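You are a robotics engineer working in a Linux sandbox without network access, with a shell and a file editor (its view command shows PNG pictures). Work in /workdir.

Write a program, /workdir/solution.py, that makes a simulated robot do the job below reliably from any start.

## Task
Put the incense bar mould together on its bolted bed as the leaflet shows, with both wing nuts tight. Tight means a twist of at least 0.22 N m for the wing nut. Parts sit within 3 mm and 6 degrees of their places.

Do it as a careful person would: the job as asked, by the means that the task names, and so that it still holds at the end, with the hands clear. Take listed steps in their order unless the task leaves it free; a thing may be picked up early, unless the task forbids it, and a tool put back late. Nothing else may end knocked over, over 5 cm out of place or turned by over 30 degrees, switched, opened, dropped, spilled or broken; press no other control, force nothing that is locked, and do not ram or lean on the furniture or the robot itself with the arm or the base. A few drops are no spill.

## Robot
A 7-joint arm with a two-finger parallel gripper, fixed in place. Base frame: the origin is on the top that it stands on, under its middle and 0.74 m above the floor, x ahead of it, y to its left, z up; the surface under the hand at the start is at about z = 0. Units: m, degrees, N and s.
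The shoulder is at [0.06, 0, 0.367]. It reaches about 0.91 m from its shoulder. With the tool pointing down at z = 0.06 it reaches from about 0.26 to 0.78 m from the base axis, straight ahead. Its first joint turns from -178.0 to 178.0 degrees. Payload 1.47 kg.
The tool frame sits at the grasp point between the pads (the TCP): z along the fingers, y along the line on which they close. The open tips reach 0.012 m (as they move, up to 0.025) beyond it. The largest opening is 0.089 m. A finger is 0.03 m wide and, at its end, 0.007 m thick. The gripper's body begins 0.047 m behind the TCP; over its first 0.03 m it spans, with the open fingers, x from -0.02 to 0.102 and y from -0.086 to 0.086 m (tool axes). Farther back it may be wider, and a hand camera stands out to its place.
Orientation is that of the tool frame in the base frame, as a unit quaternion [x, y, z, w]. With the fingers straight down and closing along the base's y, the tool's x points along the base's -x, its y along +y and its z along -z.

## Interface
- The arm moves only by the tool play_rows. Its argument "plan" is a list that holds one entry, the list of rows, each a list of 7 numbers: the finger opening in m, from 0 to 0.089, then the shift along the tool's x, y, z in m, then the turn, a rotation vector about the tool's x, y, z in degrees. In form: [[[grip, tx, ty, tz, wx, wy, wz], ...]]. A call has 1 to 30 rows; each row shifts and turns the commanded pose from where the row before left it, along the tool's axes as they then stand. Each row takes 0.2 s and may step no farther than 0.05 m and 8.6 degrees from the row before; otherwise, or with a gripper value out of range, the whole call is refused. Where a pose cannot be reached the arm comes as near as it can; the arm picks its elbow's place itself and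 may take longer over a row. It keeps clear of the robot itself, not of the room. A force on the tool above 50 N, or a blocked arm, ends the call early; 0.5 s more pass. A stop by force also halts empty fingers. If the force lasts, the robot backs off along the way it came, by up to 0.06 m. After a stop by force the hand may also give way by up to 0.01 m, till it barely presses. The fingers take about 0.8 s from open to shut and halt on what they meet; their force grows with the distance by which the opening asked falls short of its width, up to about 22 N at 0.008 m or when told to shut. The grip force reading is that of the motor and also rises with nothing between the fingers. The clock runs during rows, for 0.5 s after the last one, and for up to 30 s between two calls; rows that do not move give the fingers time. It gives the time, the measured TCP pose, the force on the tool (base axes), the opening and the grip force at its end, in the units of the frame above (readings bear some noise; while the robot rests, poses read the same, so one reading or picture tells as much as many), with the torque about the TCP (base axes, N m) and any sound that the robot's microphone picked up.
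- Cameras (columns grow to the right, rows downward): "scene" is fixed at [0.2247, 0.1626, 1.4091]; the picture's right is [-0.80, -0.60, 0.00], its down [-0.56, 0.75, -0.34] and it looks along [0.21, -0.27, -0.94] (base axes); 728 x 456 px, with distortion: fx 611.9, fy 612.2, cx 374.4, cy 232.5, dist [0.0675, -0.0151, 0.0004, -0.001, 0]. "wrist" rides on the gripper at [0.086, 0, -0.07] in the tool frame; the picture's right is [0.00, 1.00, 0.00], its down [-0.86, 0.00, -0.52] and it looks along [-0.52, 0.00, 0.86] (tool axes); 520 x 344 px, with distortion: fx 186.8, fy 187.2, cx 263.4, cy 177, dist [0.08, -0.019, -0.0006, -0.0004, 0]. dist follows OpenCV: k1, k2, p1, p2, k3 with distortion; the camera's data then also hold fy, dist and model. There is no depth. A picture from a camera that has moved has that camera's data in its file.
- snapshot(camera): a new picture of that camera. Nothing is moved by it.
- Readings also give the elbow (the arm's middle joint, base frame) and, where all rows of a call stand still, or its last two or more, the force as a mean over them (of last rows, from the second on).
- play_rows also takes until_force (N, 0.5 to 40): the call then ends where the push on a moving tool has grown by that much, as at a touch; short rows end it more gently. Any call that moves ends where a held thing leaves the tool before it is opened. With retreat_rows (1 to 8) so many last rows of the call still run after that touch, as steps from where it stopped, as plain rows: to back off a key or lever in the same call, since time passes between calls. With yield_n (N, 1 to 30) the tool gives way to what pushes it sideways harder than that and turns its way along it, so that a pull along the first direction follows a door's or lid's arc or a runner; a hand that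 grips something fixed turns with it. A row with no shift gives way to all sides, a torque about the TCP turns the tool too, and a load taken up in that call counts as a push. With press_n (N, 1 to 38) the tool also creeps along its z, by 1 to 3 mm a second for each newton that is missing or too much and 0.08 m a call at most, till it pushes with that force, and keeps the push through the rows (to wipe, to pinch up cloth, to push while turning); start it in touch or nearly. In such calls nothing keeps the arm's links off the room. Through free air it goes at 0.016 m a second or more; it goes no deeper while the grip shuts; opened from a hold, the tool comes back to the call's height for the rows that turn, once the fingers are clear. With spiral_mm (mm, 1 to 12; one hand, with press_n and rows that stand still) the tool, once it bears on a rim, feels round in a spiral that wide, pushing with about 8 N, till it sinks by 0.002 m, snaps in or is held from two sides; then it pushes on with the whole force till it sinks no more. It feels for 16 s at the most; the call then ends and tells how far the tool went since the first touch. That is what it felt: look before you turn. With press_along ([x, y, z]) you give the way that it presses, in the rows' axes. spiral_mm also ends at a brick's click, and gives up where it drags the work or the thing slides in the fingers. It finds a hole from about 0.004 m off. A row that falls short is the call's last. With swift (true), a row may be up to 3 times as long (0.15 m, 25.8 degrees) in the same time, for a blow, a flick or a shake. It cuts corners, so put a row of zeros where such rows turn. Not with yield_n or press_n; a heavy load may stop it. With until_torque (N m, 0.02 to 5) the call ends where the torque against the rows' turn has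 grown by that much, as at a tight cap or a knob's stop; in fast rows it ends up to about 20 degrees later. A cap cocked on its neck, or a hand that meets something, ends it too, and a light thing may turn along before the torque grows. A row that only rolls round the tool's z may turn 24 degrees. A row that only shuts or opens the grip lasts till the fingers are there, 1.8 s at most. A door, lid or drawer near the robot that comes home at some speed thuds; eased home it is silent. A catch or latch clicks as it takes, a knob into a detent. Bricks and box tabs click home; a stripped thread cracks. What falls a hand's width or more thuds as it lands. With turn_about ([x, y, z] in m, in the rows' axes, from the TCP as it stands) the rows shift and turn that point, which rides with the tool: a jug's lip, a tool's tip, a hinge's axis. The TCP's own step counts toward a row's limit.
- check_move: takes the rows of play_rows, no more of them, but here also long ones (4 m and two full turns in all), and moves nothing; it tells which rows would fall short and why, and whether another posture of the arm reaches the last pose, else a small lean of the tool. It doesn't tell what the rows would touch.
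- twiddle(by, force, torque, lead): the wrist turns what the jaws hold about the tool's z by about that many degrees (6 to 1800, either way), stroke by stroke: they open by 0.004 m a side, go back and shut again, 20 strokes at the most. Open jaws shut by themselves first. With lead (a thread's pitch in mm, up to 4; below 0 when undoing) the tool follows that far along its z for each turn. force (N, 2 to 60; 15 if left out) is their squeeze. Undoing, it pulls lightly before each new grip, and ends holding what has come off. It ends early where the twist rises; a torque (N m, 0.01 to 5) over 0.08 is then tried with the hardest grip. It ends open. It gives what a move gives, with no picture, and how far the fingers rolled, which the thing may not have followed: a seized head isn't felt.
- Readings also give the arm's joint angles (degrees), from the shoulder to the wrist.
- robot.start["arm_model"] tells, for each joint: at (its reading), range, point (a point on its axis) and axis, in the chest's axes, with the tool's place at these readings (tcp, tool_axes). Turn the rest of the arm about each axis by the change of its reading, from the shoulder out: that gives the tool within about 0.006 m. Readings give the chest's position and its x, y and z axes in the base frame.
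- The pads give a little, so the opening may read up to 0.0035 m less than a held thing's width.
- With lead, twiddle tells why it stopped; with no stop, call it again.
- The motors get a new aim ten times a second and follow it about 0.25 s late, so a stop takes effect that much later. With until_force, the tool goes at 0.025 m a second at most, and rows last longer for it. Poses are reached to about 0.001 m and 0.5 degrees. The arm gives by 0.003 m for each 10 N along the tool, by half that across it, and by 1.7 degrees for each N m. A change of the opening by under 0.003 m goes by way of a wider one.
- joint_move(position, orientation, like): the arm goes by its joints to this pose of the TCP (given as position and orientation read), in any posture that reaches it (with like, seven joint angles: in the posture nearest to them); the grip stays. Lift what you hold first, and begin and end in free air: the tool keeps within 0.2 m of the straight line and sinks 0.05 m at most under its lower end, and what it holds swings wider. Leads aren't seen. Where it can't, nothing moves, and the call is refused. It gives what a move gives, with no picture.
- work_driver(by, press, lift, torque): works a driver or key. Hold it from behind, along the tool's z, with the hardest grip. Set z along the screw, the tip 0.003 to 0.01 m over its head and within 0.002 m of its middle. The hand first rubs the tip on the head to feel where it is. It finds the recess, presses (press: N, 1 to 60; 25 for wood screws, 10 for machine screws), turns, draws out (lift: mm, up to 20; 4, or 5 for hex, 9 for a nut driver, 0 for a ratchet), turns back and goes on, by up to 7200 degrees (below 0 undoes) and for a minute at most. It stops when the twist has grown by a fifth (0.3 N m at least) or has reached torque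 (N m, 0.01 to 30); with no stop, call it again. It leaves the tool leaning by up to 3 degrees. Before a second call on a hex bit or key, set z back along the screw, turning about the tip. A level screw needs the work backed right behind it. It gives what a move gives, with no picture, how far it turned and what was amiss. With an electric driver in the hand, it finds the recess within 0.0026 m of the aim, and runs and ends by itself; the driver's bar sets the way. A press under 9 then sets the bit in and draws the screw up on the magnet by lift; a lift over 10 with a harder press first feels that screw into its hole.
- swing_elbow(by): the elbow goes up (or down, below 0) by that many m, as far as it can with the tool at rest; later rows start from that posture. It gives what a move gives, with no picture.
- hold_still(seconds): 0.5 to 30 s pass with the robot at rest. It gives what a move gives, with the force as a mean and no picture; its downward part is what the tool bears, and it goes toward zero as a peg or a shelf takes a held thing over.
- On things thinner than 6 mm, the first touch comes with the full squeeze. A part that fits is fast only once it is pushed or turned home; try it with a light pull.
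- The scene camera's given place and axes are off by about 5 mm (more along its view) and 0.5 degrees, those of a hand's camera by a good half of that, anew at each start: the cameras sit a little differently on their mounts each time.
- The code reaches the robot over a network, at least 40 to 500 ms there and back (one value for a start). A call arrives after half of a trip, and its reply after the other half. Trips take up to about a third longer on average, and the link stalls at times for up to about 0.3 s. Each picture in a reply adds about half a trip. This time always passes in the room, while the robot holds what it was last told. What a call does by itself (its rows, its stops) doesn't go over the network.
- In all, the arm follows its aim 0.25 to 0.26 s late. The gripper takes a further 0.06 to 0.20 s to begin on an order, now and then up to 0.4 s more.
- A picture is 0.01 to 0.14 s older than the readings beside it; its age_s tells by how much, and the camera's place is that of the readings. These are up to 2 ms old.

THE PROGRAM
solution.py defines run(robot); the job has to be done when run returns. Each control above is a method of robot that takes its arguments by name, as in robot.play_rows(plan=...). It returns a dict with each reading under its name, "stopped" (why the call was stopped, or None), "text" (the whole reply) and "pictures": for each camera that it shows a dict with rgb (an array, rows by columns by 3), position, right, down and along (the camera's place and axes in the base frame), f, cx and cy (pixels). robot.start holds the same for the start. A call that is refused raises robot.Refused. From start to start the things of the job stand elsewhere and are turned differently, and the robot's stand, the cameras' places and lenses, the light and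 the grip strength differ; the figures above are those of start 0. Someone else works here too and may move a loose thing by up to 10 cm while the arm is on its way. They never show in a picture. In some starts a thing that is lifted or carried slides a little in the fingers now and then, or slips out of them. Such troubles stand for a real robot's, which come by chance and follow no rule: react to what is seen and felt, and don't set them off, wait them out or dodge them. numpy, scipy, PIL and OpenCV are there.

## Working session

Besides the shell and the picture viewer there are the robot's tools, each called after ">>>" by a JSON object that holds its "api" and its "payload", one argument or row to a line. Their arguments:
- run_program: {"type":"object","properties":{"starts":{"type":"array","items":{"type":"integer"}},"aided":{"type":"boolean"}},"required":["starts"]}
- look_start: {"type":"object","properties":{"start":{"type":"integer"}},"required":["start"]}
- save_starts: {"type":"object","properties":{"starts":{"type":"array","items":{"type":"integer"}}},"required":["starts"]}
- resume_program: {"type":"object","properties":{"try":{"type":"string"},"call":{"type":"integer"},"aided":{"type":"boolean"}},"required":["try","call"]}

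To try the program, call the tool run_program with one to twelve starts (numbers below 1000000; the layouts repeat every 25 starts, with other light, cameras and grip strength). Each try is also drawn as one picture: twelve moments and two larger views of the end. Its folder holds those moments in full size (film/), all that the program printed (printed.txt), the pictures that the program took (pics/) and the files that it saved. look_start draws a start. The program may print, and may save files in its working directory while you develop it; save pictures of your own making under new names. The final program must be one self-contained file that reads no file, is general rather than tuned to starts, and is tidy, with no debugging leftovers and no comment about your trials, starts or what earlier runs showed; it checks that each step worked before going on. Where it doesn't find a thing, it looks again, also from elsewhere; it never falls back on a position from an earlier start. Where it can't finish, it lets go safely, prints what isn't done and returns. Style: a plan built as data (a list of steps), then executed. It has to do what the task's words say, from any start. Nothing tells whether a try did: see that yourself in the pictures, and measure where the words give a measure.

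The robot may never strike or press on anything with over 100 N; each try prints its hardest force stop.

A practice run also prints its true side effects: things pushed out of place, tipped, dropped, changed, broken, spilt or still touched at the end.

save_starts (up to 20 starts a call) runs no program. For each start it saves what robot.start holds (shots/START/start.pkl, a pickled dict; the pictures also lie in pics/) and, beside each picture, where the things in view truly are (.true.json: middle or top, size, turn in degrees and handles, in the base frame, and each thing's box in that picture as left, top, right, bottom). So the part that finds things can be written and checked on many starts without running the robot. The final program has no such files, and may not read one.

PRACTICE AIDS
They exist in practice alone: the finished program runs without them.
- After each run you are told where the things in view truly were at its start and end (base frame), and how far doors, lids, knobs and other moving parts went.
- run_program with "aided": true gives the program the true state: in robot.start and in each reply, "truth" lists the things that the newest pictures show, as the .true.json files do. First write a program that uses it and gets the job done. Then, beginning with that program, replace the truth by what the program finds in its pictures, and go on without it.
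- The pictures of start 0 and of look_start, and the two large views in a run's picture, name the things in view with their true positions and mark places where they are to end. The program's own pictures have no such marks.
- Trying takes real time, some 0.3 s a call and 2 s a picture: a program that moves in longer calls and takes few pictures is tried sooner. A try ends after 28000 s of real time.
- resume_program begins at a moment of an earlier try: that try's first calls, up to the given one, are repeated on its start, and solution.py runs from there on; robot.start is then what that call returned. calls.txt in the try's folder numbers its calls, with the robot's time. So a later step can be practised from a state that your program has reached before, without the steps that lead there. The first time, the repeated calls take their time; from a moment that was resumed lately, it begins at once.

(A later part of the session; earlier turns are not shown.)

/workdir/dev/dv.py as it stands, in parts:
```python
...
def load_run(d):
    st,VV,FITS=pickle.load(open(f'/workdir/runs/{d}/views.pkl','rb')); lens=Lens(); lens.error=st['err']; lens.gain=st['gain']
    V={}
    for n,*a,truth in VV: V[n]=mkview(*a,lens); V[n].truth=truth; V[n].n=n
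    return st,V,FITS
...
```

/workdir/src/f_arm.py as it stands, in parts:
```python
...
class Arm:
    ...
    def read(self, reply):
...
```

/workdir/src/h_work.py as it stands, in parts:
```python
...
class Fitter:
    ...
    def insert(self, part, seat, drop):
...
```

```bash
cd /workdir; cat src/d_fit.py src/e_bed.py
```

```text
# ---------------------------------------------------------------- fitting shapes to pictures

ON_TABLE = np.array([10 * MM, 10 * MM, 0.05 * MM, 1e-4, 1e-4, 0.2])


@dataclass
class Fit:
    pose: np.ndarray
    match: float        # share of the edges in view that show where they should
    seen: float         # share of the edges that were in view


def likeness(colours, paint, slack=1.0):
    """1 for this paint, or a brighter or purer shade of it; towards 0 for darker shades and other hues."""
    paint = np.asarray(paint)
    light, full = colours.sum(axis=-1, keepdims=True) + 1, paint.sum(axis=-1, keepdims=True) + 1
    hue, tint = colours / light - 1 / 3, paint / full - 1 / 3
    purity = (hue * tint).sum(axis=-1, keepdims=True) / ((tint * tint).sum(axis=-1, keepdims=True) + 1e-9)
    darker = np.minimum(np.log(light / full), 0)[..., 0] / 0.3
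    stray = np.linalg.norm(hue - np.clip(purity, 1, 1.5) * tint, axis=-1) / 0.055
    return 1 / (1 + (darker ** 2 + stray ** 2) / slack ** 2)


def colours_at(view, pixels):
    return sample(view.raw, pixels) * view.lens.gain


def in_sight(view, shape, T, screens=()):
    """Which rim points the picture shows; screens are (pose, boxes) of things that may hide them."""
    points = apply(T, shape.rim)
    shown = view.in_frame(view.project(points), 3) & ~view.hidden(points)
    for place, solids in [(T, shape.solids + np.array([[0.3], [-0.3]]) * MM), *screens]:
        shown &= ~blocked(solids, apply(inv(place), view.camera[:3, 3]), apply(inv(place), points))
    return shown


def rim_pixels(view, shape, T, shown):
    """Pixels of these rim points, and the unit vectors that point from them into the face."""
    points = apply(T, shape.rim[shown])
    pixels = view.project(points)
    along = view.project(points + 0.2 * MM * shape.tangents[shown] @ T[:3, :3].T) - pixels
    along /= np.linalg.norm(along, axis=1, keepdims=True) + 1e-9
    return pixels, np.c_[along[:, 1], -along[:, 0]]


def find_edges(view, shape, T, shown, reach):
    """For each rim point: the nearby edge pixel with the part's paint inside, its normal, and its clearness."""
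    pixels, normals = rim_pixels(view, shape, T, shown)
    steps = np.arange(-reach - 2, reach + 2.01, 0.5)
    colours = colours_at(view, pixels[:, None] + normals[:, None] * steps[:, None])
    inside, outside = colours[:, 5:-1], colours[:, 1:-5]
    slack = np.interp(distance(T, view.camera), [0.15, 0.33], [2.4, 1.4])   # near the hand, parts lie in its shadow
    slope = np.linalg.norm(colours[:, 3:-1] - colours[:, 1:-3], axis=2)
    crest = (slope[:, 1:-1] >= slope[:, :-2]) & (slope[:, 1:-1] > slope[:, 2:])
    merit = crest * likeness(inside, shape.paint, slack) ** 2 * (1 - likeness(outside, inside))
    best = (merit * np.exp(-0.3 * (steps[3:-3] / reach) ** 2)).argmax(axis=1)
    each = np.arange(len(pixels))
    offset = steps[3:-3][best] + 0.5 * vertex(*(slope[each, best + k] for k in range(3)))
    return pixels + normals * offset[:, None], normals, np.clip(merit[each, best] / 0.12, 0, 1)


def fit(shape, T, views, spread=ON_TABLE, reach=4.0, screens=()):
    """Refines the pose T; spread is how far each of its six freedoms may be off, in its own axes.

    A seventh freedom is by how many pixels blur makes the whole outline swell or shrink.
    """
    v, match, seen = np.zeros(7), 0.0, 0.0
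    spread = np.r_[spread, 0.4]
    for reach in (reach, max(reach / 2, 1.5), 1.5, 1.5):
        P = T @ motion(v * spread)
        sights = [(view, in_sight(view, shape, P, screens)) for view in views]
        sights = [(view, shown) for view, shown in sights if shown.sum() >= 8]
        if not sights:
            return Fit(T, 0.0, 0.0)
        edges, normals, clear = map(np.concatenate, zip(*(find_edges(view, shape, P, shown, reach)
                                                         for view, shown in sights)))

        def gaps(v):
            points = apply(T @ motion(v * spread), shape.rim)
            pixels = np.vstack([view.project(points[shown]) for view, shown in sights])
            return ((pixels - edges) * normals).sum(axis=1) - v[6] * spread[6]

        for _ in range(3):
            gap = gaps(v)
            slopes = np.column_stack([(gaps(v + 1e-3 * e) - gap) / 1e-3 for e in np.eye(7)])
            weight = clear / (1 + (gap / (0.35 * reach)) ** 2)
            v -= np.linalg.solve(slopes.T * weight @ slopes + np.eye(7), slopes.T * weight @ gap + v)
        share = np.concatenate([shape.weight[shown] for _, shown in sights])
        match = np.average(clear * (abs(gaps(v)) < 0.9), weights=share)
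        seen = np.average(np.any([shown for _, shown in sights], axis=0), weights=shape.weight)
    return Fit(T @ motion(v * spread), match, seen)


def best_of(shape, poses, view, screens=()):
    """Of these poses, the one whose rim has most of the part's paint inside and least outside."""
    poses = np.array(poses)
    shown = in_sight(view, shape, poses[0], screens)
    if not shown.any():
        return poses[0]
    step = 1.3 * distance(poses[0], view.camera) / view.focus[0] * shape.inward[shown]
    turns, shifts = poses[:, :3, :3].transpose(0, 2, 1), poses[:, None, :3, 3]
    inside, outside = (likeness(colours_at(view, view.project(points @ turns + shifts)), shape.paint)
                       for points in (shape.rim[shown] + step, shape.rim[shown] - step))
    return poses[((inside - outside) @ shape.weight[shown]).argmax()]


def along(T, reach, pitch):
    """T, and poses beside it along its x."""
    return [T] + [T @ pose((x, 0, 0)) for x in np.arange(-reach, reach + 1e-6, pitch)]


def spots_on_level(shape, view, level, count):
    """The likeliest places for this shape standing at this height, from a plan view of the picture."""
    pitch = max(2 * MM, shape.size[0] / 90)
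    heights, counts = np.unique(shape.rim[:, 2], return_counts=True)
    main = abs(shape.rim[:, 2] - heights[counts.argmax()]) < 4 * MM
    middle = view.on_plane([[view.centre[0], 0.42 * view.size[1]]], level + heights[counts.argmax()])[0]
    axis = np.arange(-0.9 * view.camera[2, 3] - shape.size[0] / 4, 0.9 * view.camera[2, 3] + shape.size[0] / 4, pitch)
    grid = middle + np.stack([*np.meshgrid(axis, axis), np.zeros((len(axis),) * 2)], -1)
    pixels = view.project(grid)
    plan = (likeness(colours_at(view, pixels), shape.paint) * view.in_frame(pixels, 0)).astype(np.float32)
    radius = int(np.linalg.norm(shape.rim[main, :2], axis=1).max() / pitch) + 3
    top, turn = np.zeros_like(plan), np.zeros_like(plan)
    for yaw in np.arange(0, shape.period, min(12.0, np.degrees(1.8 / radius))):
        stencil = np.zeros((2 * radius + 1,) * 2, np.float32)
        for side in (1, -1):
            cells = apply(pose(yaw=yaw), shape.rim[main] / pitch + side * 1.1 * shape.inward[main]) + radius
            np.add.at(stencil, tuple(np.round(cells[:, 1::-1]).astype(int).T), side / main.sum())
        score = cv2.filter2D(plan, -1, stencil, borderType=cv2.BORDER_CONSTANT)
        turn[score > top] = yaw
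        top = np.maximum(top, score)
    for _ in range(count):
        row, column = np.unravel_index(top.argmax(), top.shape)
        if top[row, column] < 0.12:
            return
        spot = pose((*grid[row, column, :2], level), turn[row, column])
        top[(abs(apply(inv(spot), grid)[..., :2]) < shape.size[:2] / 2 + 6 * MM).all(axis=-1)] = 0
        yield spot


def detect(shape, view, count):
    """Fits of this shape wherever the picture seems to show one."""
    fits = []
    for level in shape.levels:
        for T in spots_on_level(shape, view, level * MM, count):
            T = best_of(shape, [T @ pose(yaw=yaw) for yaw in range(0, shape.period, 12)], view)
            found = fit(shape, T, [view], reach=3)
            if found.match > 0.5:
                fits.append(fit(shape, best_of(shape, along(found.pose, 0.03, 1.5 * MM), view), [view], reach=2))
    return fits


# ---------------------------------------------------------------- finding the bed

def spot_image(view, radius):
    """How much brighter than its surroundings a white spot of this radius (px) is."""
    white = view.rgb.min(axis=2)
    around = cv2.GaussianBlur(white, (0, 0), 1.6 * radius)
    return (cv2.GaussianBlur(white, (0, 0), 0.7 * radius) - around) / (around + 10)


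def spot_bed(view):
    """The bare bed's rough pose, from its four white bolt heads on plain grey, or None."""
    spots = spot_image(view, max(1.5, BOLT_RADIUS * view.focus[0] / view.camera[2, 3]))
    white = cv2.GaussianBlur(view.rgb.min(axis=2), (0, 0), 0.8) + 5
    plate = np.array([(x, y, 12) for x in range(-80, 81, 8) for y in range(-64, 65, 8)]) * MM
    rings = BOLTS[:, None] + circle(0, 0, 12, 0) * MM
    places = view.on_plane(peaks(spots, 5, 0.03)[:500], BOLTS[0, 2])
    apart = np.linalg.norm(places[:, None] - places[None], axis=2)
    best, best_score = None, 1.12
    for i, j in zip(*np.nonzero(np.triu(abs(apart - 2 * np.hypot(*BOLTS[0, :2])) < 7 * MM))):
        across = places[j] - places[i]
        for side in (1, -1):
            yaw = np.arctan2(across[1], across[0]) + side * np.arctan2(BOLTS[0, 1], BOLTS[0, 0])
            bed = pose((places[i] + places[j]) * [0.5, 0.5, 0], np.degrees(yaw))
            heads = view.project(apply(bed, BOLTS))
            if view.in_frame(heads, 4).all() and sample(spots, heads).min() > 0.02:
                around = np.percentile(sample(white, view.project(apply(bed, rings))), 85, axis=1)
                score = (sample(white, heads) / around).min()
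                dark, light = np.percentile(sample(white, view.project(apply(bed, plate))), [12, 88])
                if score > best_score and light < 1.7 * dark:
                    best, best_score = bed, score
    if best is not None and best[:2, 0] @ (best[:2, 3] - SHOULDER[:2]) < 0:
        best = best @ pose(yaw=180)
    return best


def find_spot(view, point, radius, reach):
    """The pixel of the white spot within reach (px) of where this point should show, or None."""
    pixel = view.project(point)
    if not view.in_frame(pixel, reach + 2) or view.hidden(point[None])[0]:
        return None
    size = max(1.0, radius * view.focus[0] / np.linalg.norm(point - view.camera[:3, 3]))
    corner = np.round(pixel).astype(int) - reach
    window = spot_image(view, size)[corner[1]:corner[1] + 2 * reach + 1, corner[0]:corner[0] + 2 * reach + 1]
    row, column = np.unravel_index(window.argmax(), window.shape)
    if min(row, column) == 0 or max(row, column) == 2 * reach or window[row, column] < 0.025:
        return None
    return corner + [column + vertex(*window[row, column - 1:column + 2]),
                     row + vertex(*window[row - 1:row + 2, column])]


def calibrate(views, bed, lens):
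    """Fits the bed's pose and the camera mount's error together; gives the pose and the misfit (px)."""
    bolts = [(point, BOLT_RADIUS, 0.4) for point in BOLTS]
    pins = [(point, 1.5 * MM, 1.0) for point in PIN_TIPS]
    spread = np.r_[[3 * MM] * 3, [0.006] * 3, 0.02, 0.02, 0.7 * MM, 0.1]
    guess = np.zeros(10)

    def placed(v):
        lens.error = motion(v[:6])
        return bed @ pose(v[6:9], np.degrees(v[9]))

    for marks, reach in ((bolts, 11), (bolts + pins, 4), (bolts + pins, 3)):
        T = placed(guess)
        seen = [(view, point, weight, find_spot(view, apply(T, point), radius, reach))
                for view in views for point, radius, weight in marks]
        seen = [entry for entry in seen if entry[3] is not None]
        if len(seen) < 2 * len(views):
            return bed, np.inf

        def misfit(v):
            T = placed(v)
            gaps = [weight * (view.project(apply(T, point)) - pixel) for view, point, weight, pixel in seen]
            return np.r_[np.concatenate(gaps), 0.15 * v / spread]

        result = least_squares(misfit, guess, loss="soft_l1", f_scale=0.15, x_scale=spread)
        guess = result.x
    return placed(guess), np.percentile(abs(result.fun[:-10]), 75)
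```

```bash
cd /workdir; cat src/f_arm.py src/g_bench.py
```

```text
# ---------------------------------------------------------------- the arm

def wrist_state(hand):
    """For a hand pose with the elbow up: the shoulder-to-wrist distance, and the last joint's angle."""
    flange = hand[:3, 3] - 0.247 * hand[:3, 2] - SHOULDER
    outward = flange * [1, 1, 0]
    outward = outward - (outward @ hand[:3, 2]) * hand[:3, 2]
    outward /= np.linalg.norm(outward)
    roll = np.degrees(np.arctan2(-outward @ hand[:3, 1], outward @ hand[:3, 0]))
    return np.linalg.norm(flange - 0.076 * outward), roll


def strain(hand):
    """0 for a pose that the arm reaches with ease, growing towards its limits and infinite beyond."""
    span, roll = wrist_state(hand)
    if not 0.148 < span < 0.642 or abs(roll) > 163:
        return np.inf
    return 60 * max(0.18 - span, span - 0.60, 0) + max(abs(roll) - 120, 0) / 20


def gaze(target, height, yaw, lean=0.0):
    """The hand pose from which the camera, at this height, shows the target clear of the fingers."""
    hand = hand_pose((0, 0, 0), yaw, lean)
    ray = hand[:3, :3] @ [-0.3, 0, 1]
    hand[:3, 3] = target + ray * (height - target[2]) / ray[2] - (hand @ MOUNT)[:3, 3]
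    return hand


def overhead(target, height):
    """A gaze with the camera's side away from the robot, leaning as the distance needs."""
    radius = np.linalg.norm(target[:2] - SHOULDER[:2])
    return gaze(target, height, azimuth(pose(target)), np.interp(radius, [0.15, 0.35, 0.55, 0.8], [-5, 15, 20, 38]))


def azimuth(T):
    return np.degrees(np.arctan2(T[1, 3] - SHOULDER[1], T[0, 3] - SHOULDER[0]))


def sweep(A, B, step=0.035):
    """Poses from A to B round the shoulder, turning the way that the last joint's range allows."""
    def polar(T):
        local = pose(yaw=-azimuth(T)) @ T
        axis = np.cross(-UP, local[:3, 2])
        sine = np.linalg.norm(axis)
        lean = axis * np.arcsin(min(sine, 1.0)) / max(sine, 1e-9)
        upright = motion(np.r_[0, 0, 0, -lean]) @ local
        return np.r_[np.linalg.norm(T[:2, 3] - SHOULDER[:2]), azimuth(T), T[2, 3], yaw_of(upright), lean]

    def cartesian(v):
        turned = motion(np.r_[v[0], 0, v[2], v[4:]]) @ hand_pose((0, 0, 0), v[3])
        return pose(SHOULDER * [1, 1, 0], v[1]) @ turned

    a, b = polar(A), polar(B)
    change = abs(b - a)
    length = np.linalg.norm([change[0], max(a[0], b[0]) * np.radians(change[1]), change[2]])
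    turn = abs(b[1] + b[3] - a[1] - a[3]) + np.degrees(np.linalg.norm(change[4:]))
    count = int(np.ceil(max(length / step, turn / 7.5, 1)))
    return [cartesian(a + (b - a) * k / count) for k in range(1, count + 1)]


def line(A, B, step=0.03):
    """Poses on the straight way from A to B."""
    v = as_motion(inv(A) @ B)
    count = int(np.ceil(max(np.linalg.norm(v[:3]) / step, np.degrees(np.linalg.norm(v[3:])) / 7.5, 1)))
    return [A @ motion(v * k / count) for k in range(1, count + 1)]


class Arm:
    """Moves the hand through absolute poses, and keeps the newest readings."""

    def __init__(self, robot):
        self.robot = robot
        self.lens = Lens()
        self.grip = WIDEST
        self.bias = np.zeros(3)
        self.looks = 0
        self.read(robot.start)

    def read(self, reply):
        self.reply = reply
        self.hand = np.eye(4)
        self.hand[:3, :3] = Rotation.from_quat(reply["orientation"]).as_matrix()
        self.hand[:3, 3] = reply["position"] + self.bias
        self.opening = reply["width"]
        self.force = np.array(reply["ft_force"])
        self.joints = np.array(reply["joint angles"])
        return reply.get("stopped")

    def play(self, rows, **options):
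        """Plays rows of steps with the present grip; gives the reason if they were stopped."""
        for first in range(0, len(rows), 30):
            plan = [[self.grip, *map(float, row)] for row in rows[first:first + 30]]
            stopped = self.read(self.robot.play_rows(plan=[plan], **options))
            if stopped:
                return stopped
        return None

    def follow(self, poses, rest=0, **options):
        steps = [as_motion(inv(a) @ b) for a, b in zip([self.hand] + poses, poses)]
        rows = [np.r_[v[:3], np.degrees(v[3:])] for v in steps] + [np.zeros(6)] * rest
        return self.play(rows, **options)

    def move(self, goal, step=0.03, **options):
        return self.follow(line(self.hand, goal, step), **options)

    def lift(self, dz, step=0.02, **options):
        return self.move(raised(self.hand, dz), step, **options)

    def settle(self, goal, point=(0, 0, 0)):
        """Brings a point of the hand level over its goal. The arm stops on a grid, so it goes by whole steps."""
        for _ in range(4):
            turn = np.degrees(as_motion(inv(self.hand) @ goal)[3:])
            turn = np.where(abs(turn) > 0.33, np.round(turn * 2) / 2, 0)
            aim = self.hand @ motion(np.r_[0, 0, 0, np.radians(turn)])
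            shift = (apply(goal, point) - apply(aim, point)) / MM
            shift = np.where(abs(shift) > [0.6, 0.6, 1.2], np.round(shift), 0)
            if not turn.any() and not shift.any():
                return
            if self.move(pose(shift * MM) @ aim, rest=1):
                raise Setback("the hand met something")

    def set_grip(self, opening):
        self.grip = float(np.clip(opening, 0.0, WIDEST))
        self.play([np.zeros(6)] * 2)

    def unfold(self, goal):
        """Goes to goal by the joints, into the posture with the elbow up."""
        like = [azimuth(goal), 0.0, 0.0, 125.0, 0.0, 45.0, wrist_state(goal)[1]]
        self.read(self.robot.joint_move(position=goal[:3, 3].tolist(), like=[float(q) for q in like],
                                        orientation=Rotation.from_matrix(goal[:3, :3]).as_quat().tolist()))

    def look(self):
        """A new picture. Its camera data also tell the hand's pose more finely than the readings."""
        view = View(self.robot.snapshot(camera="wrist")["pictures"]["wrist"], self.lens, self.opening)
        self.looks += 1
        self.bias += (view.hand[:3, 3] - self.reply["position"] - self.bias) / min(self.looks, 8)
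        self.hand = view.hand.copy()
        return view


# ---------------------------------------------------------------- the bench

STOCK = {LINER: 1, COMB: 2, WALL: 4, RAMMER: 3, BAR: 1, NUT: 2}
STATIONS = ([(0, 0), (-0.25, 0), (0.28, 0)],
            [(-0.25, -0.14), (0, -0.14), (0.33, -0.14), (0.3, 0.15), (0, 0.15), (-0.2, 0.1)])
SURE = 0.8


@dataclass(eq=False)
class Part:
    shape: Shape
    pose: np.ndarray
    seat: np.ndarray = None     # its seat, once it is in it
    held: np.ndarray = None     # its pose in the hand, while it is held
    gripped: np.ndarray = None  # the same, when the fingers shut


def overlap(shape, A, B):
    """Whether two parts of this shape would share some room."""
    return depth_in(shape.solids, apply(inv(A) @ B, shape.skin)).min() < 0.5 * MM


class Bench:
    """What is known of the bed and the things around it, and the way through them."""

    def __init__(self, arm):
        self.arm = arm
        self.bed = None
        self.parts = []
        self.lost = []          # parts that are no longer where they were
        self.fixtures = [(skin(STAND, 12 * MM), 10 * MM)]

    def loose(self, shape):
        return [part for part in self.parts if part.shape is shape and part.seat is None]

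    def lose(self, part):
        self.parts.remove(part)
        self.lost.append(part)

    def screens(self, part):
        """The things that may hide this part."""
        near = [other for other in self.parts if other is not part and distance(other.pose, part.pose) < 0.2]
        return [(self.bed, POSTS)] + [(other.pose, other.shape.solids) for other in near]

    def gaps(self, solids, T, skip=None):
        """The gaps between boxes at the pose T and each thing near them, the table first."""
        corners = np.array([np.where(pick, high, low) for low, high in solids for pick in np.ndindex(2, 2, 2)])
        gaps = [apply(T, corners)[:, 2].min()]
        low, high = corners.min(axis=0) - 0.04, corners.max(axis=0) + 0.04
        things = [(apply(part.pose, part.shape.skin), 0) for part in self.parts if part is not skip]
        for points, pad in self.fixtures + things:
            points = apply(inv(T), points)
            points = points[((points > low) & (points < high)).all(axis=1)]
            if len(points):
                gaps.append(depth_in(solids, points).min() - pad)
        return np.array(gaps)

    def travel(self, goal, load=None):
        """Takes the hand up, over and down to the goal, as low as the things in the way allow."""
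        arm = self.arm
        hand = hand_solids(max(arm.grip, arm.opening))

        def free(T):
            room = self.gaps(hand, T, load).min()
            if load:
                room = min(room, self.gaps(load.shape.solids, T @ load.held, load).min())
            return room > 14 * MM

        lowest = max(arm.hand[2, 3], goal[2, 3])
        for height in (0, *np.arange(min(arm.hand[2, 3], goal[2, 3]) + 0.02, max(lowest, 0.4), 0.02)):
            start, end = (raised(T, max(height - T[2, 3], 0)) for T in (arm.hand, goal))
            across = sweep(start, end)
            if all(free(T) for T in [start] + across):
                break
        up = line(arm.hand, start) + [start] if distance(arm.hand, start) else []
        down = [end] + line(end, goal, 0.02) if distance(end, goal) else []
        stopped = arm.follow(up + across + down, rest=1)
        if not stopped and distance(arm.hand, goal) > 6 * MM:
            stopped = arm.move(goal, rest=1)
        if stopped or distance(arm.hand, goal) > 6 * MM or angle_between(arm.hand, goal) > 3:
            raise Setback(f"the hand did not get there ({stopped or 'out of reach'})")

    def view_of(self, x, y, height=0.40):
        self.travel(overhead(apply(self.bed, (x, y, 0)), height))
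        return self.arm.look()

    def find_bed(self):
        """Looks round from high up until two pictures agree on the bed; gives the pictures."""
        arm = self.arm
        arm.lift(max(0.38 - arm.hand[2, 3], 0))
        rounds = itertools.product((0.41, 0.55, 0.3), (-20, 35, -45, 60, 10, -80, 95))
        for count, (radius, bearing) in enumerate(rounds):
            goal = overhead(apply(pose(SHOULDER * [1, 1, 0], bearing), (radius, 0, 0)), 0.48)
            if count == 0:
                arm.unfold(goal)
            arm.follow(sweep(arm.hand, goal), rest=1)
            first = arm.look()
            guess = spot_bed(first)
            if guess is not None:
                arm.follow(sweep(arm.hand, overhead(guess[:3, 3], 0.41)), rest=1)
                second = arm.look()
                self.bed = spot_bed(second)
                if self.bed is not None and distance(self.bed, guess) < 0.02:
                    return [first, second]
        raise Setback("the bed is not to be seen")

    def take_stock(self):
        """Finds the bed, the leaflet and the parts, and calibrates the camera on the bed."""
        arm, lens = self.arm, self.arm.lens
        views = self.find_bed()
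        table = apply(self.bed, [(x * MM, y * MM, 0) for x in range(-200, 200, 10) for y in range(-200, 200, 10)])
        lens.gain = 100 / np.median(sample(views[1].raw, views[1].project(table)), axis=0)
        views += [self.view_of(x, y) for x, y in STATIONS[0][1:]]
        self.bed, _ = calibrate(views, self.bed, lens)
        leaflets = [found for view in views for found in detect(LEAFLET, view, 2) if found.seen > 0.3]
        if leaflets:
            leaflet = max(leaflets, key=lambda found: found.match)
            self.fixtures.append((apply(leaflet.pose, LEAFLET.skin), 8 * MM))
        close = []
        for turn, height in ((130, 0.26), (45, 0.22), (-45, 0.3), (-130, 0.24)):
            self.travel(gaze(self.bed[:3, 3], height, azimuth(self.bed) + turn))
            close.append(arm.look())
        self.bed, misfit = calibrate(views + close, self.bed, lens)
        if misfit > 0.6:
            raise Setback("the pictures do not agree on the bed")
        self.fixtures += [(apply(self.bed, skin(solids, 4 * MM)), 0) for solids in (PLATE, POSTS)]
        for shape in STOCK:
            self.gather(shape, views[1:])

    def gather(self, shape, views):
        """Adds the parts of this shape that the pictures show and that are not known yet."""
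        fits = [found for view in views for found in detect(shape, view, STOCK[shape] + 2)]
        for found in sorted(fits, key=lambda found: -found.match - 0.2 * found.seen):
            known = [part for part in self.parts if part.shape is shape]
            x, y, _ = apply(inv(self.bed), found.pose[:3, 3])
            if (len(known) < STOCK[shape] and found.match > SURE and found.seen > 0.6
                    and -0.44 < x < 0.55 and abs(y) < 0.4
                    and not any(overlap(shape, part.pose, found.pose) for part in known)):
                self.parts.append(Part(shape, found.pose))

    def search(self, shape):
        """Looks from one place after another until a loose part of this shape is known."""
        while self.lost:
            part = self.lost.pop()
            self.gather(part.shape, [self.view_of(*apply(inv(self.bed), part.pose[:3, 3])[:2], 0.32)])
        for x, y in itertools.chain(*STATIONS):
            if self.loose(shape):
                return
            self.gather(shape, [self.view_of(x, y)])
        if not self.loose(shape):
            raise Setback(f"no {shape.name} is to be seen")
```

```bash
cd /workdir; cat src/h_work.py; cat dev/hooks.py dev/tail1.py dev/dv.py mk.sh dev/lg.sh
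```

```text
# ---------------------------------------------------------------- taking and fitting parts

IN_HAND = np.array([3 * MM, 0.7 * MM, 1.0 * MM, 0.005, 0.02, 0.008])
IN_SEAT = np.array([3 * MM, 3 * MM, 2 * MM, 0.03, 0.03, 0.03])
PITCH = 1.25 * MM
THREAD = 8.3 * MM       # how far a nut runs down its stud
TWIST = 0.55            # N m; the reading includes some friction, so it is well over what counts as tight
NUDGES = [(0, 0), (1, 0), (-1, 0), (0, 1), (0, -1), (2, 0), (-2, 0), (1, 1), (-1, -1), (1, -1), (-1, 1)]


def grasps(shape):
    """The ways to hold a part, as (cost, pose of the hand in the part's frame), the plainest first."""
    ways = []
    for lean, (rank, offset), flip in itertools.product((0, 15, -15, 30, -30, 45), enumerate(shape.offsets), (0, 180)):
        dip = 15 * np.sin(np.radians(lean))
        tips = hand_pose(np.array([offset + dip, 0, shape.tips + abs(dip)]) * MM, 0, lean)
        ways.append((abs(lean) / 12 + 0.3 * rank, pose(yaw=flip) @ tips @ pose((0, 0, -tip_depth(shape.width * MM)))))
    return sorted(ways, key=lambda way: way[0])


class Fitter:
    """Takes parts from the bench and puts them in their seats."""

    def __init__(self, arm, bench):
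        self.arm, self.bench = arm, bench

    def effort(self, hand, part):
        """How awkward it is to come down to this pose with the fingers round the part."""
        cost = max(strain(hand), strain(raised(hand, 0.06)))
        if cost < np.inf:
            shape = part.shape
            for opening, height in ((0, 0), (1, 0), (1, 0.015), (1, 0.035), (1, 0.06)):
                solids = hand_solids((shape.width + opening * shape.spare) * MM)
                gaps = self.bench.gaps(solids, raised(hand, height), part) / MM
                if gaps.min() < 0.9:
                    return np.inf
                cost += (np.maximum(7 - gaps, 0) ** 2).sum() / 25
        return cost

    def choose(self, parts, seats):
        """The best (part, grasp, seat, drop): drop is how far over the seat the fingers have to let go."""
        best, least = None, np.inf
        for base, grasp in grasps(parts[0].shape):
            if base >= least:
                break
            cost, part = min(((self.effort(part.pose @ grasp, part), part) for part in parts), key=lambda way: way[0])
            for seat in seats if base + cost < least else ():
                for drop in np.arange(0, 0.62 * part.shape.entry, 2) * MM:
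                    total = base + cost + drop / (3 * MM) + self.effort(raised(seat @ grasp, drop), part)
                    if total < least:
                        best, least = (part, grasp, seat, drop), total
                    if total < np.inf:
                        break
        return best

    def check_place(self, part):
        """Fits a lying part anew in a new picture; forgets it if it is no longer there."""
        view, screens = self.arm.look(), self.bench.screens(part)
        guess = best_of(part.shape, along(part.pose, 6 * MM, 1 * MM), view, screens)
        found = fit(part.shape, guess, [view], reach=5, screens=screens)
        if found.match < 0.5:
            self.bench.lose(part)
            raise Setback(f"the {part.shape.name} is not where it was")
        part.pose = found.pose

    def check_hold(self, part):
        """Fits the held part anew, since it may have slid in the fingers."""
        arm, shape = self.arm, part.shape
        if arm.opening < (shape.width - 3.6) * MM:
            self.bench.lose(part)
            raise Setback(f"the {shape.name} has slipped out")
        view = arm.look()
        found = fit(shape, arm.hand @ part.gripped, [view], IN_HAND, reach=5)
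        part.pose, part.held = found.pose, inv(arm.hand) @ found.pose

    def take(self, part, grasp):
        arm, shape = self.arm, part.shape
        arm.grip = (shape.width + shape.spare) * MM
        over = shape.size[2] - shape.tips * MM + 5 * MM
        self.bench.travel(raised(part.pose @ grasp, over + 0.04))
        self.check_place(part)
        arm.move(raised(part.pose @ grasp, over), step=0.015, rest=1)
        self.check_place(part)
        goal = part.pose @ grasp
        arm.settle(raised(goal, over))
        arm.lift(goal[2, 3] - arm.hand[2, 3], until_force=5)
        if arm.hand[2, 3] > goal[2, 3] + 3 * MM:
            raise Setback(f"the fingers met something beside the {shape.name}")
        arm.settle(goal)
        arm.set_grip(0)
        if not -3.6 < arm.opening / MM - shape.width < 1.5:
            raise Setback(f"the fingers missed the {shape.name}")
        off = as_motion(grasp @ inv(arm.hand) @ part.pose)
        part.held = part.gripped = inv(grasp) @ motion(off * [1, 0, 1, 0, 1, 0])
        arm.lift(0.014, step=0.005)

    def hover(self, part, seat):
        """Holds the part just over its pins, slots or studs."""
        height = part.shape.entry * MM + 2.5 * MM
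        self.arm.move(raised(seat, height) @ inv(part.held), step=0.01, rest=1)
        self.check_hold(part)
        self.arm.settle(raised(seat, height) @ inv(part.held), part.held[:3, 3])

    def lower(self, part, seat, drop):
        """Feels the part down towards its seat, a little at a time; tells whether it got there."""
        arm = self.arm
        free = arm.force
        floor = drop - 0.7 * MM
        for height in [*np.arange(part.shape.entry * MM - 5 * MM, floor + 4 * MM, -9 * MM), floor]:
            error = (raised(seat, height) - arm.hand @ part.held)[:3, 3] / MM
            push = arm.force - free
            side = np.where(abs(push) > 3, np.sign(push), np.where(abs(error) > 1.1, np.sign(error), 0))
            stopped = arm.move(pose(np.r_[side[:2], error[2]] * MM) @ arm.hand, until_force=5)
            if stopped or arm.force[2] - free[2] > 10:
                break
        return ((arm.hand @ part.held) - seat)[2, 3] < drop + 2 * MM

    def insert(self, part, seat, drop):
        arm = self.arm
        self.bench.travel(raised(seat, part.shape.entry * MM + 0.02) @ inv(part.held), part)
        self.check_hold(part)
        for nudge in NUDGES:
            aim = seat @ pose(np.r_[nudge, 0] * MM)
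            self.hover(part, aim)
            if self.lower(part, aim, drop):
                return
            arm.lift((seat - arm.hand @ part.held)[2, 3] + part.shape.entry * MM + 2.5 * MM, step=0.01)
        raise Setback(f"the {part.shape.name} does not go in")

    def let_go(self, part):
        part.pose, part.held = self.arm.hand @ part.held, None
        self.arm.set_grip((part.shape.width + part.shape.spare) * MM)

    def check_seat(self, part, seat):
        """Looks at the part from two heights, and tells whether it sits in its seat."""
        views = []
        for rise in (0.025, 0.05):
            self.arm.lift(rise, step=0.0125, rest=1)
            views.append(self.arm.look())
        found = fit(part.shape, seat, views, IN_SEAT, screens=self.bench.screens(part))
        part.pose = found.pose
        return found.match > 0.5 and distance(found.pose, seat) < 2.8 * MM and angle_between(found.pose, seat) < 4

    def fit_part(self, shape, seat):
        bench = self.bench
        bench.search(shape)
        seat = bench.bed @ seat
        choice = self.choose(bench.loose(shape), [seat @ pose(yaw=yaw) for yaw in range(0, 360, shape.period)])
        if choice is None:
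            raise Setback(f"there is no way to take the {shape.name}")
        part, grasp, seat, drop = choice
        self.take(part, grasp)
        self.insert(part, seat, drop)
        self.let_go(part)
        part.seat = seat
        return self.check_seat(part, seat)

    # wing nuts

    def half_turn(self, start, step):
        """Turns the hand clockwise from this pose, following the thread; tells whether the twist stopped it."""
        turns = np.arange(step, 180.1, step)
        poses = [start @ pose((0, 0, PITCH * turn / 360), turn) for turn in turns]
        return self.arm.follow(poses, until_torque=0.15)

    def start_nut(self, part, seat):
        """Sets the held nut on its stud and starts the thread; a light pull tells that it has caught."""
        arm = self.arm
        self.bench.travel(raised(seat, 0.03) @ inv(part.held), part)
        self.check_hold(part)
        for nudge in NUDGES:
            self.hover(part, seat @ pose(np.r_[nudge, 0] * MM))
            arm.lift(-8 * MM, step=2 * MM, until_force=4)
            arm.play([[0, 0, 0, 0, 0, 15]] * 12, press_n=5)
            if arm.lift(5 * MM, step=1 * MM, until_force=5) and arm.opening > 1 * MM:
                return
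            self.bench.travel(raised(seat, 0.02) @ inv(part.held), part)
        raise Setback("the wing nut does not catch its thread")

    def regrip(self, start):
        """Opens the fingers wider than the wings, turns back to this pose and shuts them again."""
        arm = self.arm
        arm.grip = 0.05
        turn = wrap(yaw_of(inv(arm.hand) @ start) + 200) - 200
        back = [start @ pose(yaw=-turn * k / 8) for k in range(7, -1, -1)]
        arm.follow([arm.hand] + back, rest=1)
        if distance(arm.hand, start) > 1.2 * MM:
            arm.settle(start)
        arm.set_grip(0)
        if not 1 * MM < arm.opening < 7 * MM:
            raise Setback("the fingers missed the wings")

    def tighten(self):
        """Turns on by small steps; tells whether the twist has reached its mark."""
        arm = self.arm
        for count in range(14):
            arm.play([[0, 0, 0, 0, 0, 4], np.zeros(6), np.zeros(6)])
            twist = arm.reply["ft_torque"][2]
            if twist > TWIST:
                return True
            if count >= 2 and twist < 0.12:
                break
        return False

    def fit_nut(self, shape, seat):
        arm, bench = self.arm, self.bench
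        bench.search(shape)
        seat = bench.bed @ seat
        seat = pose(seat[:3, 3], azimuth(seat) + 90)
        ways = [(self.effort(part.pose @ grasp, part), k, part, grasp)
                for part in bench.loose(shape) for k, (_, grasp) in enumerate(grasps(shape)[:2])]
        cost, _, part, grasp = min(ways, key=lambda way: way[:2])
        if cost == np.inf:
            raise Setback(f"there is no way to take the {shape.name}")
        if wrist_state(seat @ grasp)[1] > 0:
            seat = seat @ pose(yaw=180)
        self.take(part, grasp)
        self.start_nut(part, seat)
        part.seat, part.held, part.pose = seat, None, seat
        for stroke in range(1, 18):
            height = max(THREAD - PITCH * stroke / 2, 0)
            start = raised(seat, height) @ grasp
            self.regrip(start)
            if self.half_turn(start, 22.5 if height > 2 * MM else 12) and self.tighten():
                break
        else:
            raise Setback("the wing nut does not come tight")
        seat = pose(seat[:3, 3], yaw_of(arm.hand))
        arm.set_grip(0.03)
        return self.check_seat(part, seat)


def seat_at(x, y, z, yaw=0):
    return pose(np.array([x, y, z]) * MM, yaw)


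PLAN = [(Fitter.fit_part, LINER, seat_at(0, 0, 12)),
        (Fitter.fit_part, COMB, seat_at(95, 0, 18, 90)),
        (Fitter.fit_part, COMB, seat_at(-95, 0, 18, -90)),
        *[(Fitter.fit_part, WALL, seat_at(0, y, 18)) for y in (-27, -9, 9, 27)],
        *[(Fitter.fit_part, RAMMER, seat_at(0, y, 18)) for y in (-18, 18, 0)],
        (Fitter.fit_part, BAR, seat_at(0, 0, 75.7, 90)),
        *[(Fitter.fit_nut, NUT, seat_at(0, y, 87.7)) for y in (56, -56)]]


import pickle,time as _t,traceback,os
LOG=open('log.txt','w',buffering=1); VIEWS=[]; NCALL=[0]; TRUTH=[None]; BENCH=[None]
np.set_printoptions(precision=1,suppress=True,linewidth=200)
def say(*a): print(*a,file=LOG)
def fm(T): 
    v=as_motion(T); return '%s %s'%(np.round(v[:3]*1000,1),np.round(np.degrees(v[3:]),1))
class Spy:
    def __init__(s,r): s.r=r; s.start=r.start
    def __getattr__(s,n):
        def f(**k):
            o=getattr(s.r,n)(**k); NCALL[0]+=1
            if 'truth' in o: TRUTH[0]=o['truth']
            if 'position' in o:
                snd=[l for l in o['text'].split('\n') if l.split(':')[0] not in ('time_s','position','orientation','ft_force','ft_torque','width','finger_force','joint angles','elbow','chest position','chest axes',"joints allow a turn about the tool's z of") and not l.startswith('ft_')]
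                rows=np.array(k['plan'][0]) if 'plan' in k else np.zeros((1,7))
                say('  #%d t%.0f %s n%d d%s r%s'%(NCALL[0],o['time_s'],n[:4],len(rows),np.round(rows[:,1:4].sum(0)*1000,1),np.round(rows[:,4:].sum(0),1)),{a:b for a,b in k.items() if a not in('plan','position','orientation','like')} or '',
                    'p',np.round(np.array(o['position'])*1000,1),'F',o['ft_force'],'T',o['ft_torque'],'w%.1f'%(o['width']*1000),'J',np.round(o['joint angles']).astype(int),*[l[:150] for l in snd])
            return o
        return f
_look=Arm.look
def look(s):
    v=_look(s); v.n=NCALL[0]; VIEWS.append((NCALL[0],v.raw.astype(np.uint8),v.given,v.focus,v.centre,v.dist,v.opening,TRUTH[0])); return v
Arm.look=look
FITS=[]
_fit=fit
def fit(shape,T,views,spread=ON_TABLE,reach=4.0,screens=()):
    f=_fit(shape,T,views,spread,reach,screens)
    if sys._getframe(1).f_code.co_name not in('detect',):
        say('  fit',sys._getframe(1).f_code.co_name,shape.name,[v.n for v in views],'m%.2f s%.2f'%(f.match,f.seen),'moved',fm(inv(T)@f.pose))
        FITS.append((sys._getframe(1).f_code.co_name,shape.name,[v.n for v in views],T,f.pose,f.match,f.seen))
    return f
import sys
def trace(cls,*names):
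    for n in names:
        def mk(n,g):
            def f(s,*a,**k):
                say(n,*[x.name if isinstance(x,Shape) else x.shape.name for x in a if isinstance(x,(Shape,Part))]); t=_t.process_time()
                try: r=g(s,*a,**k)
                except Setback as e: say('SETBACK in',n,e); raise
                if n=='choose' and r: say('  chose',np.round(r[0].pose[:3,3]*1000),'grasp',np.round(r[1][:3,3]*1000),'lean %.0f'%np.degrees(np.arccos(min(1,-r[1][2,2]))),'drop',r[3]*1000,'span/roll',[np.round(np.multiply(wrist_state(T@r[1]),[1000,1])) for T in(r[0].pose,r[2])],'cpu %.1f'%(_t.process_time()-t))
                elif isinstance(r,(bool,np.bool_)): say('  ->',n,r)
                return r
            return f
        if hasattr(cls,n): setattr(cls,n,mk(n,getattr(cls,n)))
def dump(arm,bench,tag=None):
    st=dict(bed=bench.bed,fixtures=bench.fixtures,parts=[(p.shape.name,p.pose,p.seat,p.held) for p in bench.parts],err=arm.lens.error,gain=arm.lens.gain,bias=arm.bias,grip=arm.grip,n=NCALL[0])
    if tag is not None: pickle.dump(st,open('state_%s.pkl'%tag,'wb')); say('STATE',tag,'after call',NCALL[0])
    else: pickle.dump((st,VIEWS,FITS),open('views.pkl','wb'))
def restore(arm,bench,path):
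    st=pickle.load(open(path,'rb')); S={s.name:s for s in STOCK}
    bench.bed=st['bed']; bench.fixtures=st['fixtures']; bench.parts=[Part(S[n],p,s,h) for n,p,s,h in st['parts']]
    arm.lens.error=st['err']; arm.lens.gain=st['gain']; arm.bias=st['bias']; arm.looks=8; arm.grip=st['grip']; NCALL[0]=st['n']
    if 'position' in arm.robot.start: arm.read(arm.robot.start)
trace(Fitter,'choose','take','insert','lower','let_go','check_seat','start_nut','tighten')
TN={'liner':'mould liner','wall':'mould wall'}
def true_of(part):
    c=apply(part.pose,[0,0,part.shape.size[2]/2]); ts=[t for t in TRUTH[0] or [] if t['name']==TN.get(part.shape.name,part.shape.name)]
    if not ts: return ''
    t=min(ts,key=lambda t:np.linalg.norm(t['centre']-c))
    return 'TRUE-belief %s tilt %s (belief %.1f)'%(np.round(part.pose[:3,:3].T@(t['centre']-c)*1000,1),t.get('tilt'),np.degrees(np.arccos(min(1,part.pose[2,2]))))
def after(name):
    g=getattr(Fitter,name)
    def f(s,part,*a):
        r=g(s,part,*a); say('   ',name,true_of(part)); return r
    setattr(Fitter,name,f)
after('check_hold'); after('check_seat')
def run(robot):
    arm=Arm(Spy(robot)); bench=Bench(arm); fitter=Fitter(arm,bench); res=[]
    try:
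        bench.take_stock(); say('STOCK',[(p.shape.name,np.round(p.pose[:3,3]*1000),round(yaw_of(p.pose))) for p in bench.parts])
        for k,(act,shape,seat) in enumerate(PLAN):
            for attempt in range(3):
                say('STEP',k,shape.name)
                try:
                    r=act(fitter,shape,seat)
                    if not r: print(k,shape.name,'not seated')
                    break
                except Setback as e:
                    print(k,e); say('SETBACK',e)
                    arm.look()
                    held=[p for p in bench.parts if p.held is not None]
                    if held and arm.opening<(held[0].shape.width-3.6)*MM:
                        print('  lost'); held[0].pose=arm.hand@held[0].held; bench.lose(held[0])
                    elif held: return
                    if arm.grip==0: arm.set_grip(arm.opening+.01)
                    arm.lift(.04)
        arm.lift(.05)
    except Exception: traceback.print_exc()
    finally: dump(arm,bench)
import sys,pickle,glob,json,numpy as np
sys.path.insert(0,'/workdir/dev')
import glob as _g
exec(''.join(open(f).read() for f in sorted(_g.glob('/workdir/src/[a-y]_*.py'))))
from mont import mont
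np.set_printoptions(precision=4,suppress=True,linewidth=170)
def mkview(raw,given,focus,centre,dist,opening,lens):
    return View(dict(rgb=raw,f=focus[0],fy=focus[1],cx=centre[0],cy=centre[1],dist=dist,position=given[:3,3],right=given[:3,0],down=given[:3,1],along=given[:3,2]),lens,opening)
def load_survey(p):
    V,bed,err,truth=pickle.load(open(p,'rb'))[:4]; lens=Lens(); lens.error=err
    return [(v[0],mkview(*v[1:],lens)) for v in V],bed,lens,truth
def load_log(p):
    lens=Lens(); lens.error=motion(np.r_[np.array([-0.193,-1.400,-0.716])*MM,np.radians([0.347,0.051,-0.074])])
    L=pickle.load(open(p,'rb')); out=[]
    for o in L:
        if 'wrist' in o['pictures']: out.append(View(o['pictures']['wrist'],lens,o['pose']['width'] if 'pose' in o and isinstance(o['pose'],dict) else .089))
    return out,L
def canvas(view,k=3,gam=.75):
    return cv2.resize((255*(np.clip(view.rgb,0,255)/255)**gam).astype(np.uint8),None,fx=k,fy=k,interpolation=cv2.INTER_CUBIC)
def dots(im,px,k=3,c=(255,0,0),r=1):
    for u in np.reshape(px,(-1,2)):
        if abs(u).max()<900: cv2.circle(im,tuple(np.round(((u+.5)*k-.5)*16).astype(int)),int(r*16),c,-1,cv2.LINE_AA,4)
SHN={s.name:s for s in [*STOCK,LEAFLET]}
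def load_run(d):
    st,VV,FITS=pickle.load(open(f'/workdir/runs/{d}/views.pkl','rb')); lens=Lens(); lens.error=st['err']; lens.gain=st['gain']
    V={}
    for n,*a,truth in VV: V[n]=mkview(*a,lens); V[n].truth=truth; V[n].n=n
    return st,V,FITS
def crop(view,sh,P,size=460,tag='',screens=(),rmax=400):
    shown=in_sight(view,sh,P,screens); px=view.project(apply(P,sh.rim))
    if shown.sum()<3: c=np.array([260,172]); r=260
    else: c=(px[shown].min(0)+px[shown].max(0))/2; r=min(rmax,max(np.ptp(px[shown],axis=0).max()/2+12,25))
    k=size/2/r; M=np.array([[k,0,size/2-k*c[0]],[0,k,size/2-k*c[1]]])
    im=cv2.warpAffine((255*(np.clip(view.rgb,0,255)/255)**.8).astype(np.uint8),M,(size,size),flags=cv2.INTER_CUBIC)
    if shown.sum()>=3:
        e,n,cl=find_edges(view,sh,P,shown,1.5); ok=(cl>.5)&(abs(((e-px[shown])*n).sum(1))<.9)
        for u,o in zip(px[shown],ok): cv2.circle(im,tuple(np.round((M@[*u,1])*16).astype(int)),14,(0,255,0) if o else (255,0,0),-1,cv2.LINE_AA,4)
    cv2.putText(im,tag,(4,16),0,.55,(255,255,0),1); return im
def show(d,ns,out='/tmp/m.png',cols=4,size=440):
    st,V,FITS=load_run(d); ims=[]
    for fn,name,vs,T,P,m,s in FITS:
        for n in vs:
            if n in ns: ims.append(crop(V[n],SHN[name],P,size,'%d %s m%.2f'%(n,fn,m)))
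    mont(ims,out,cols,1)
def fm(T): 
    v=as_motion(T); return '%s %s'%(np.round(v[:3]*1000,1),np.round(np.degrees(v[3:]),1))
#!/bin/sh
cd /workdir; cat src/[a-y]_*.py "$@" > solution.py; (cd /tmp; PYTHONPATH=$PYTHONPATH:/workdir python -B -c "import solution")
#!/bin/sh
# lg.sh RUN from to  (call numbers)
awk -v a=$2 -v b=$3 '/^  #/{n=substr($1,2)+0} n>=a&&n<=b' /workdir/runs/$1/log.txt | sed 's/ J \[[^]]*\]//; s/mean force.*//; s/ d\[0. 0. 0.\]//; s/ r\[[-0. ]*\]//; s/{.until_force.: \([0-9]*\)}/UF\1/; s/; the commanded.*//; s/the force on the tool changed.*/TOUCH/; s/ play//; s/  */ /g' | cut -c1-200
```

View /workdir/start0/pics/000_scene.png

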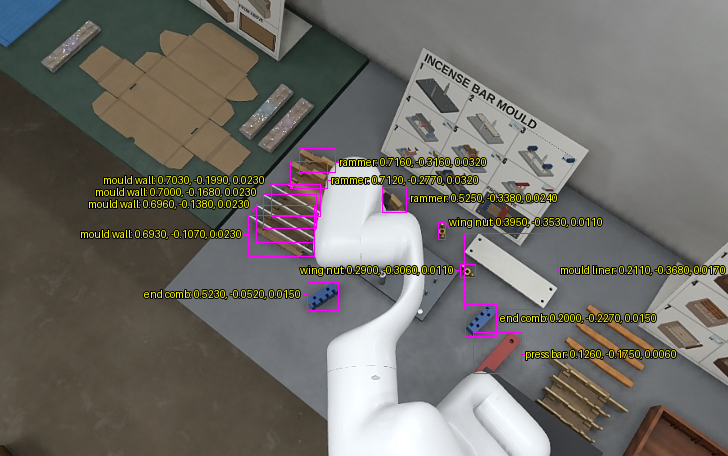

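```bash
cd /workdir; ls runs; ls runs/014_start1; ls runs/014_start1/film; cat runs/014_start1/printed.txt; ls shots/0 shots/0/pics; python -c "
import json
for t in json.load(open('shots/0/pics/000_scene.true.json')): print(t)
" | cut -c1-300
```

```text
003_start11
004_start2
005_start2
006_start2
007_start11
008_start0
008_start12
008_start6
009_start0
009_start1
009_start10
009_start13
009_start14
009_start3
009_start4
009_start5
009_start6
009_start7
009_start8
009_start9
010_start5
011_start5
012_start5
013_start2
013_start5
014_start0
014_start1
014_start10
014_start2
014_start3
014_start4
014_start6
014_start7
014_start8
014_start9
calls.txt
film
film.png
log.txt
pics
printed.txt
solution.py
views.pkl
00_0s.png
01_29s.png
02_99s.png
03_131s.png
04_166s.png
05_211s.png
06_278s.png
07_348s.png
08_430s.png
09_541s.png
10_710s.png
11_846s.png
1 the end comb is not where it was
5 the hand did not get there (stopped in row 1: the held thing left the tool; the commanded pose is now the measured one)
  lost
9 the hand did not get there (stopped in row 14: the held thing left the tool; the commanded pose is now the measured one)
  lost
9 no rammer is to be seen
9 no rammer is to be seen
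12 there is no way to take the wing nut
12 there is no way to take the wing nut
12 there is no way to take the wing nut
shots/0:
pics
start.pkl

shots/0/pics:
000_scene.json
000_scene.png
000_scene.true.json
000_wrist.json
000_wrist.png
000_wrist.true.json
time_s
things
```

```bash
cd /workdir; cat dev/mont.py; python - <<'E'
import json
for t in json.load(open('shots/0/pics/000_scene.true.json'))['things']: print(t)
E
python - <<'E'
import sys; sys.path.insert(0,'/workdir/dev')
from dv import *
for s in (1,4,7,9):
    st,V,F=load_run('014_start%d'%s)
    log=open('/workdir/runs/014_start%d/log.txt'%s).read().split('\n')
    last=None
    for i,l in enumerate(log):
        if l.startswith('  #'): last=l
        if l.startswith('SETBACK ') and ('left the' in l or 'slipped' in l) and not l.startswith('SETBACK in'): print(s,l[:60],last[:150])
E
```

```text
import sys
from PIL import Image
def mont(files,out,cols=2,scale=1.5,crop=None):
    ims=[Image.open(f).convert('RGB') if isinstance(f,str) else Image.fromarray(f) for f in files]
    if crop: ims=[i.crop(crop) for i in ims]
    ims=[i.resize((int(i.width*scale),int(i.height*scale)),Image.BICUBIC) for i in ims]
    w=max(i.width for i in ims);h=max(i.height for i in ims)
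    M=Image.new('RGB',(w*cols,h*((len(ims)+cols-1)//cols)))
    for k,i in enumerate(ims): M.paste(i,((k%cols)*w,(k//cols)*h))
    M.save(out)
if __name__=='__main__':
    mont(sys.argv[4:],sys.argv[1],int(sys.argv[2]),float(sys.argv[3]))
{'name': 'mould liner', 'centre': [0.211, -0.368, 0.017], 'size': [0.22, 0.06, 0.006], 'yaw': 179.0, 'tilt': 0, 'foot_top_z': [0.014, 0.02], 'box': [464, 233, 557, 309]}
{'name': 'end comb', 'centre': [0.523, -0.052, 0.015], 'size': [0.024, 0.072, 0.03], 'yaw': -18.0, 'tilt': 0, 'foot_top_z': [0.0, 0.03], 'box': [307, 282, 338, 310]}
{'name': 'end comb', 'centre': [0.2, -0.227, 0.015], 'size': [0.024, 0.072, 0.03], 'yaw': 171.0, 'tilt': 0, 'foot_top_z': [0.0, 0.03], 'box': [465, 304, 496, 336]}
{'name': 'mould wall', 'centre': [0.693, -0.107, 0.023], 'size': [0.18, 0.004, 0.03], 'yaw': -174.0, 'tilt': 0, 'foot_top_z': [0.008, 0.038], 'box': [248, 215, 314, 256]}
{'name': 'mould wall', 'centre': [0.696, -0.138, 0.023], 'size': [0.18, 0.004, 0.03], 'yaw': -174.0, 'tilt': 0, 'foot_top_z': [0.008, 0.038], 'box': [256, 205, 314, 242]}
{'name': 'mould wall', 'centre': [0.7, -0.168, 0.023], 'size': [0.18, 0.004, 0.03], 'yaw': -174.0, 'tilt': 0, 'foot_top_z': [0.008, 0.038], 'box': [263, 194, 316, 228]}
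{'name': 'mould wall', 'centre': [0.703, -0.199, 0.023], 'size': [0.18, 0.004, 0.03], 'yaw': -174.0, 'tilt': 0, 'foot_top_z': [0.008, 0.038], 'box': [271, 184, 320, 216]}
{'name': 'rammer', 'centre': [0.525, -0.338, 0.024], 'size': [0.164, 0.013, 0.047], 'yaw': 169.0, 'tilt': 0, 'foot_top_z': [0.0, 0.047], 'box': [382, 187, 406, 212]}
{'name': 'rammer', 'centre': [0.712, -0.277, 0.032], 'size': [0.164, 0.013, 0.047], 'yaw': -174.0, 'tilt': 0, 'foot_top_z': [0.008, 0.055], 'box': [290, 161, 327, 188]}
{'name': 'rammer', 'centre': [0.716, -0.316, 0.032], 'size': [0.164, 0.013, 0.047], 'yaw': -174.0, 'tilt': 0, 'foot_top_z': [0.008, 0.055], 'box': [299, 148, 335, 172]}
{'name': 'press bar', 'centre': [0.126, -0.175, 0.006], 'size': [0.03, 0.144, 0.012], 'yaw': 172.0, 'tilt': 0, 'foot_top_z': [0.0, 0.012], 'box': [473, 332, 521, 373]}
{'name': 'wing nut', 'centre': [0.395, -0.353, 0.011], 'size': [0.041, 0.017, 0.022], 'yaw': -54.0, 'tilt': 0, 'foot_top_z': [0.0, 0.022], 'box': [438, 222, 445, 239]}
{'name': 'wing nut', 'centre': [0.29, -0.306, 0.011], 'size': [0.041, 0.017, 0.022], 'yaw': -8.0, 'tilt': 0, 'foot_top_z': [0.0, 0.022], 'box': [460, 264, 475, 277]}
1 SETBACK the hand did not get there (stopped in row 1: the he   #148 t277 play n15 d[-249.    44.7  -46.1] r[ 0.1  0.  -4.5]  p [ 597.3 -227.5   67.4] F [0.0, 0.3, 1.4] T [0.0, 0.05, 0.03] w0.0 J [ -3  47 -23  99
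1 SETBACK the hand did not get there (stopped in row 14: the h   #309 t511 play n18 d[-244.7  -61.3  -43.4] r[ 0.3  0.  -4.5]  p [ 346.3 -277.4  179.2] F [0.1, 0.5, 0.4] T [0.0, 0.01, -0.01] w0.2 J [ -4   2 -40 14
4 SETBACK the hand did not get there (stopped in row 24: the h   #81 t144 play n30 d[-58.9 -84.3 -82.1] r[ -0.1   0.1 168.9]  p [ 415.6 -304.3  152.5] F [-0.1, -0.8, 0.1] T [-0.01, 0.01, -0.01] w0.3 J [-40  16   0
7 SETBACK the hand did not get there (stopped in row 1: the he   #141 t233 play n14 d[-289.4   27.9  -46.7] r[ 0.2  0.  -0.3]  p [ 585.7 -234.1   67.9] F [0.1, -0.1, 1.0] T [-0.01, 0.01, 0.03] w0.0 J [-14  43 -11 
9 SETBACK the hand did not get there (stopped in row 16: the h   #54 t118 play n30 d[ 85.7 109.7 -99.8] r[ -0.6  -0.1 184.1]  p [409.  163.6 151.7] F [-0.5, -0.6, 0.5] T [0.0, 0.02, 0.0] w0.0 J [-40   8  64 146 -1
9 SETBACK the hand did not get there (stopped in row 8: the he   #141 t230 play n13 d[-254.3   87.   -45.3] r[ 0.3 -0.   2.6]  p [561.9 223.6 107. ] F [-0.9, -2.3, -0.6] T [0.24, 0.06, -0.01] w0.0 J [-127  -39  14
```

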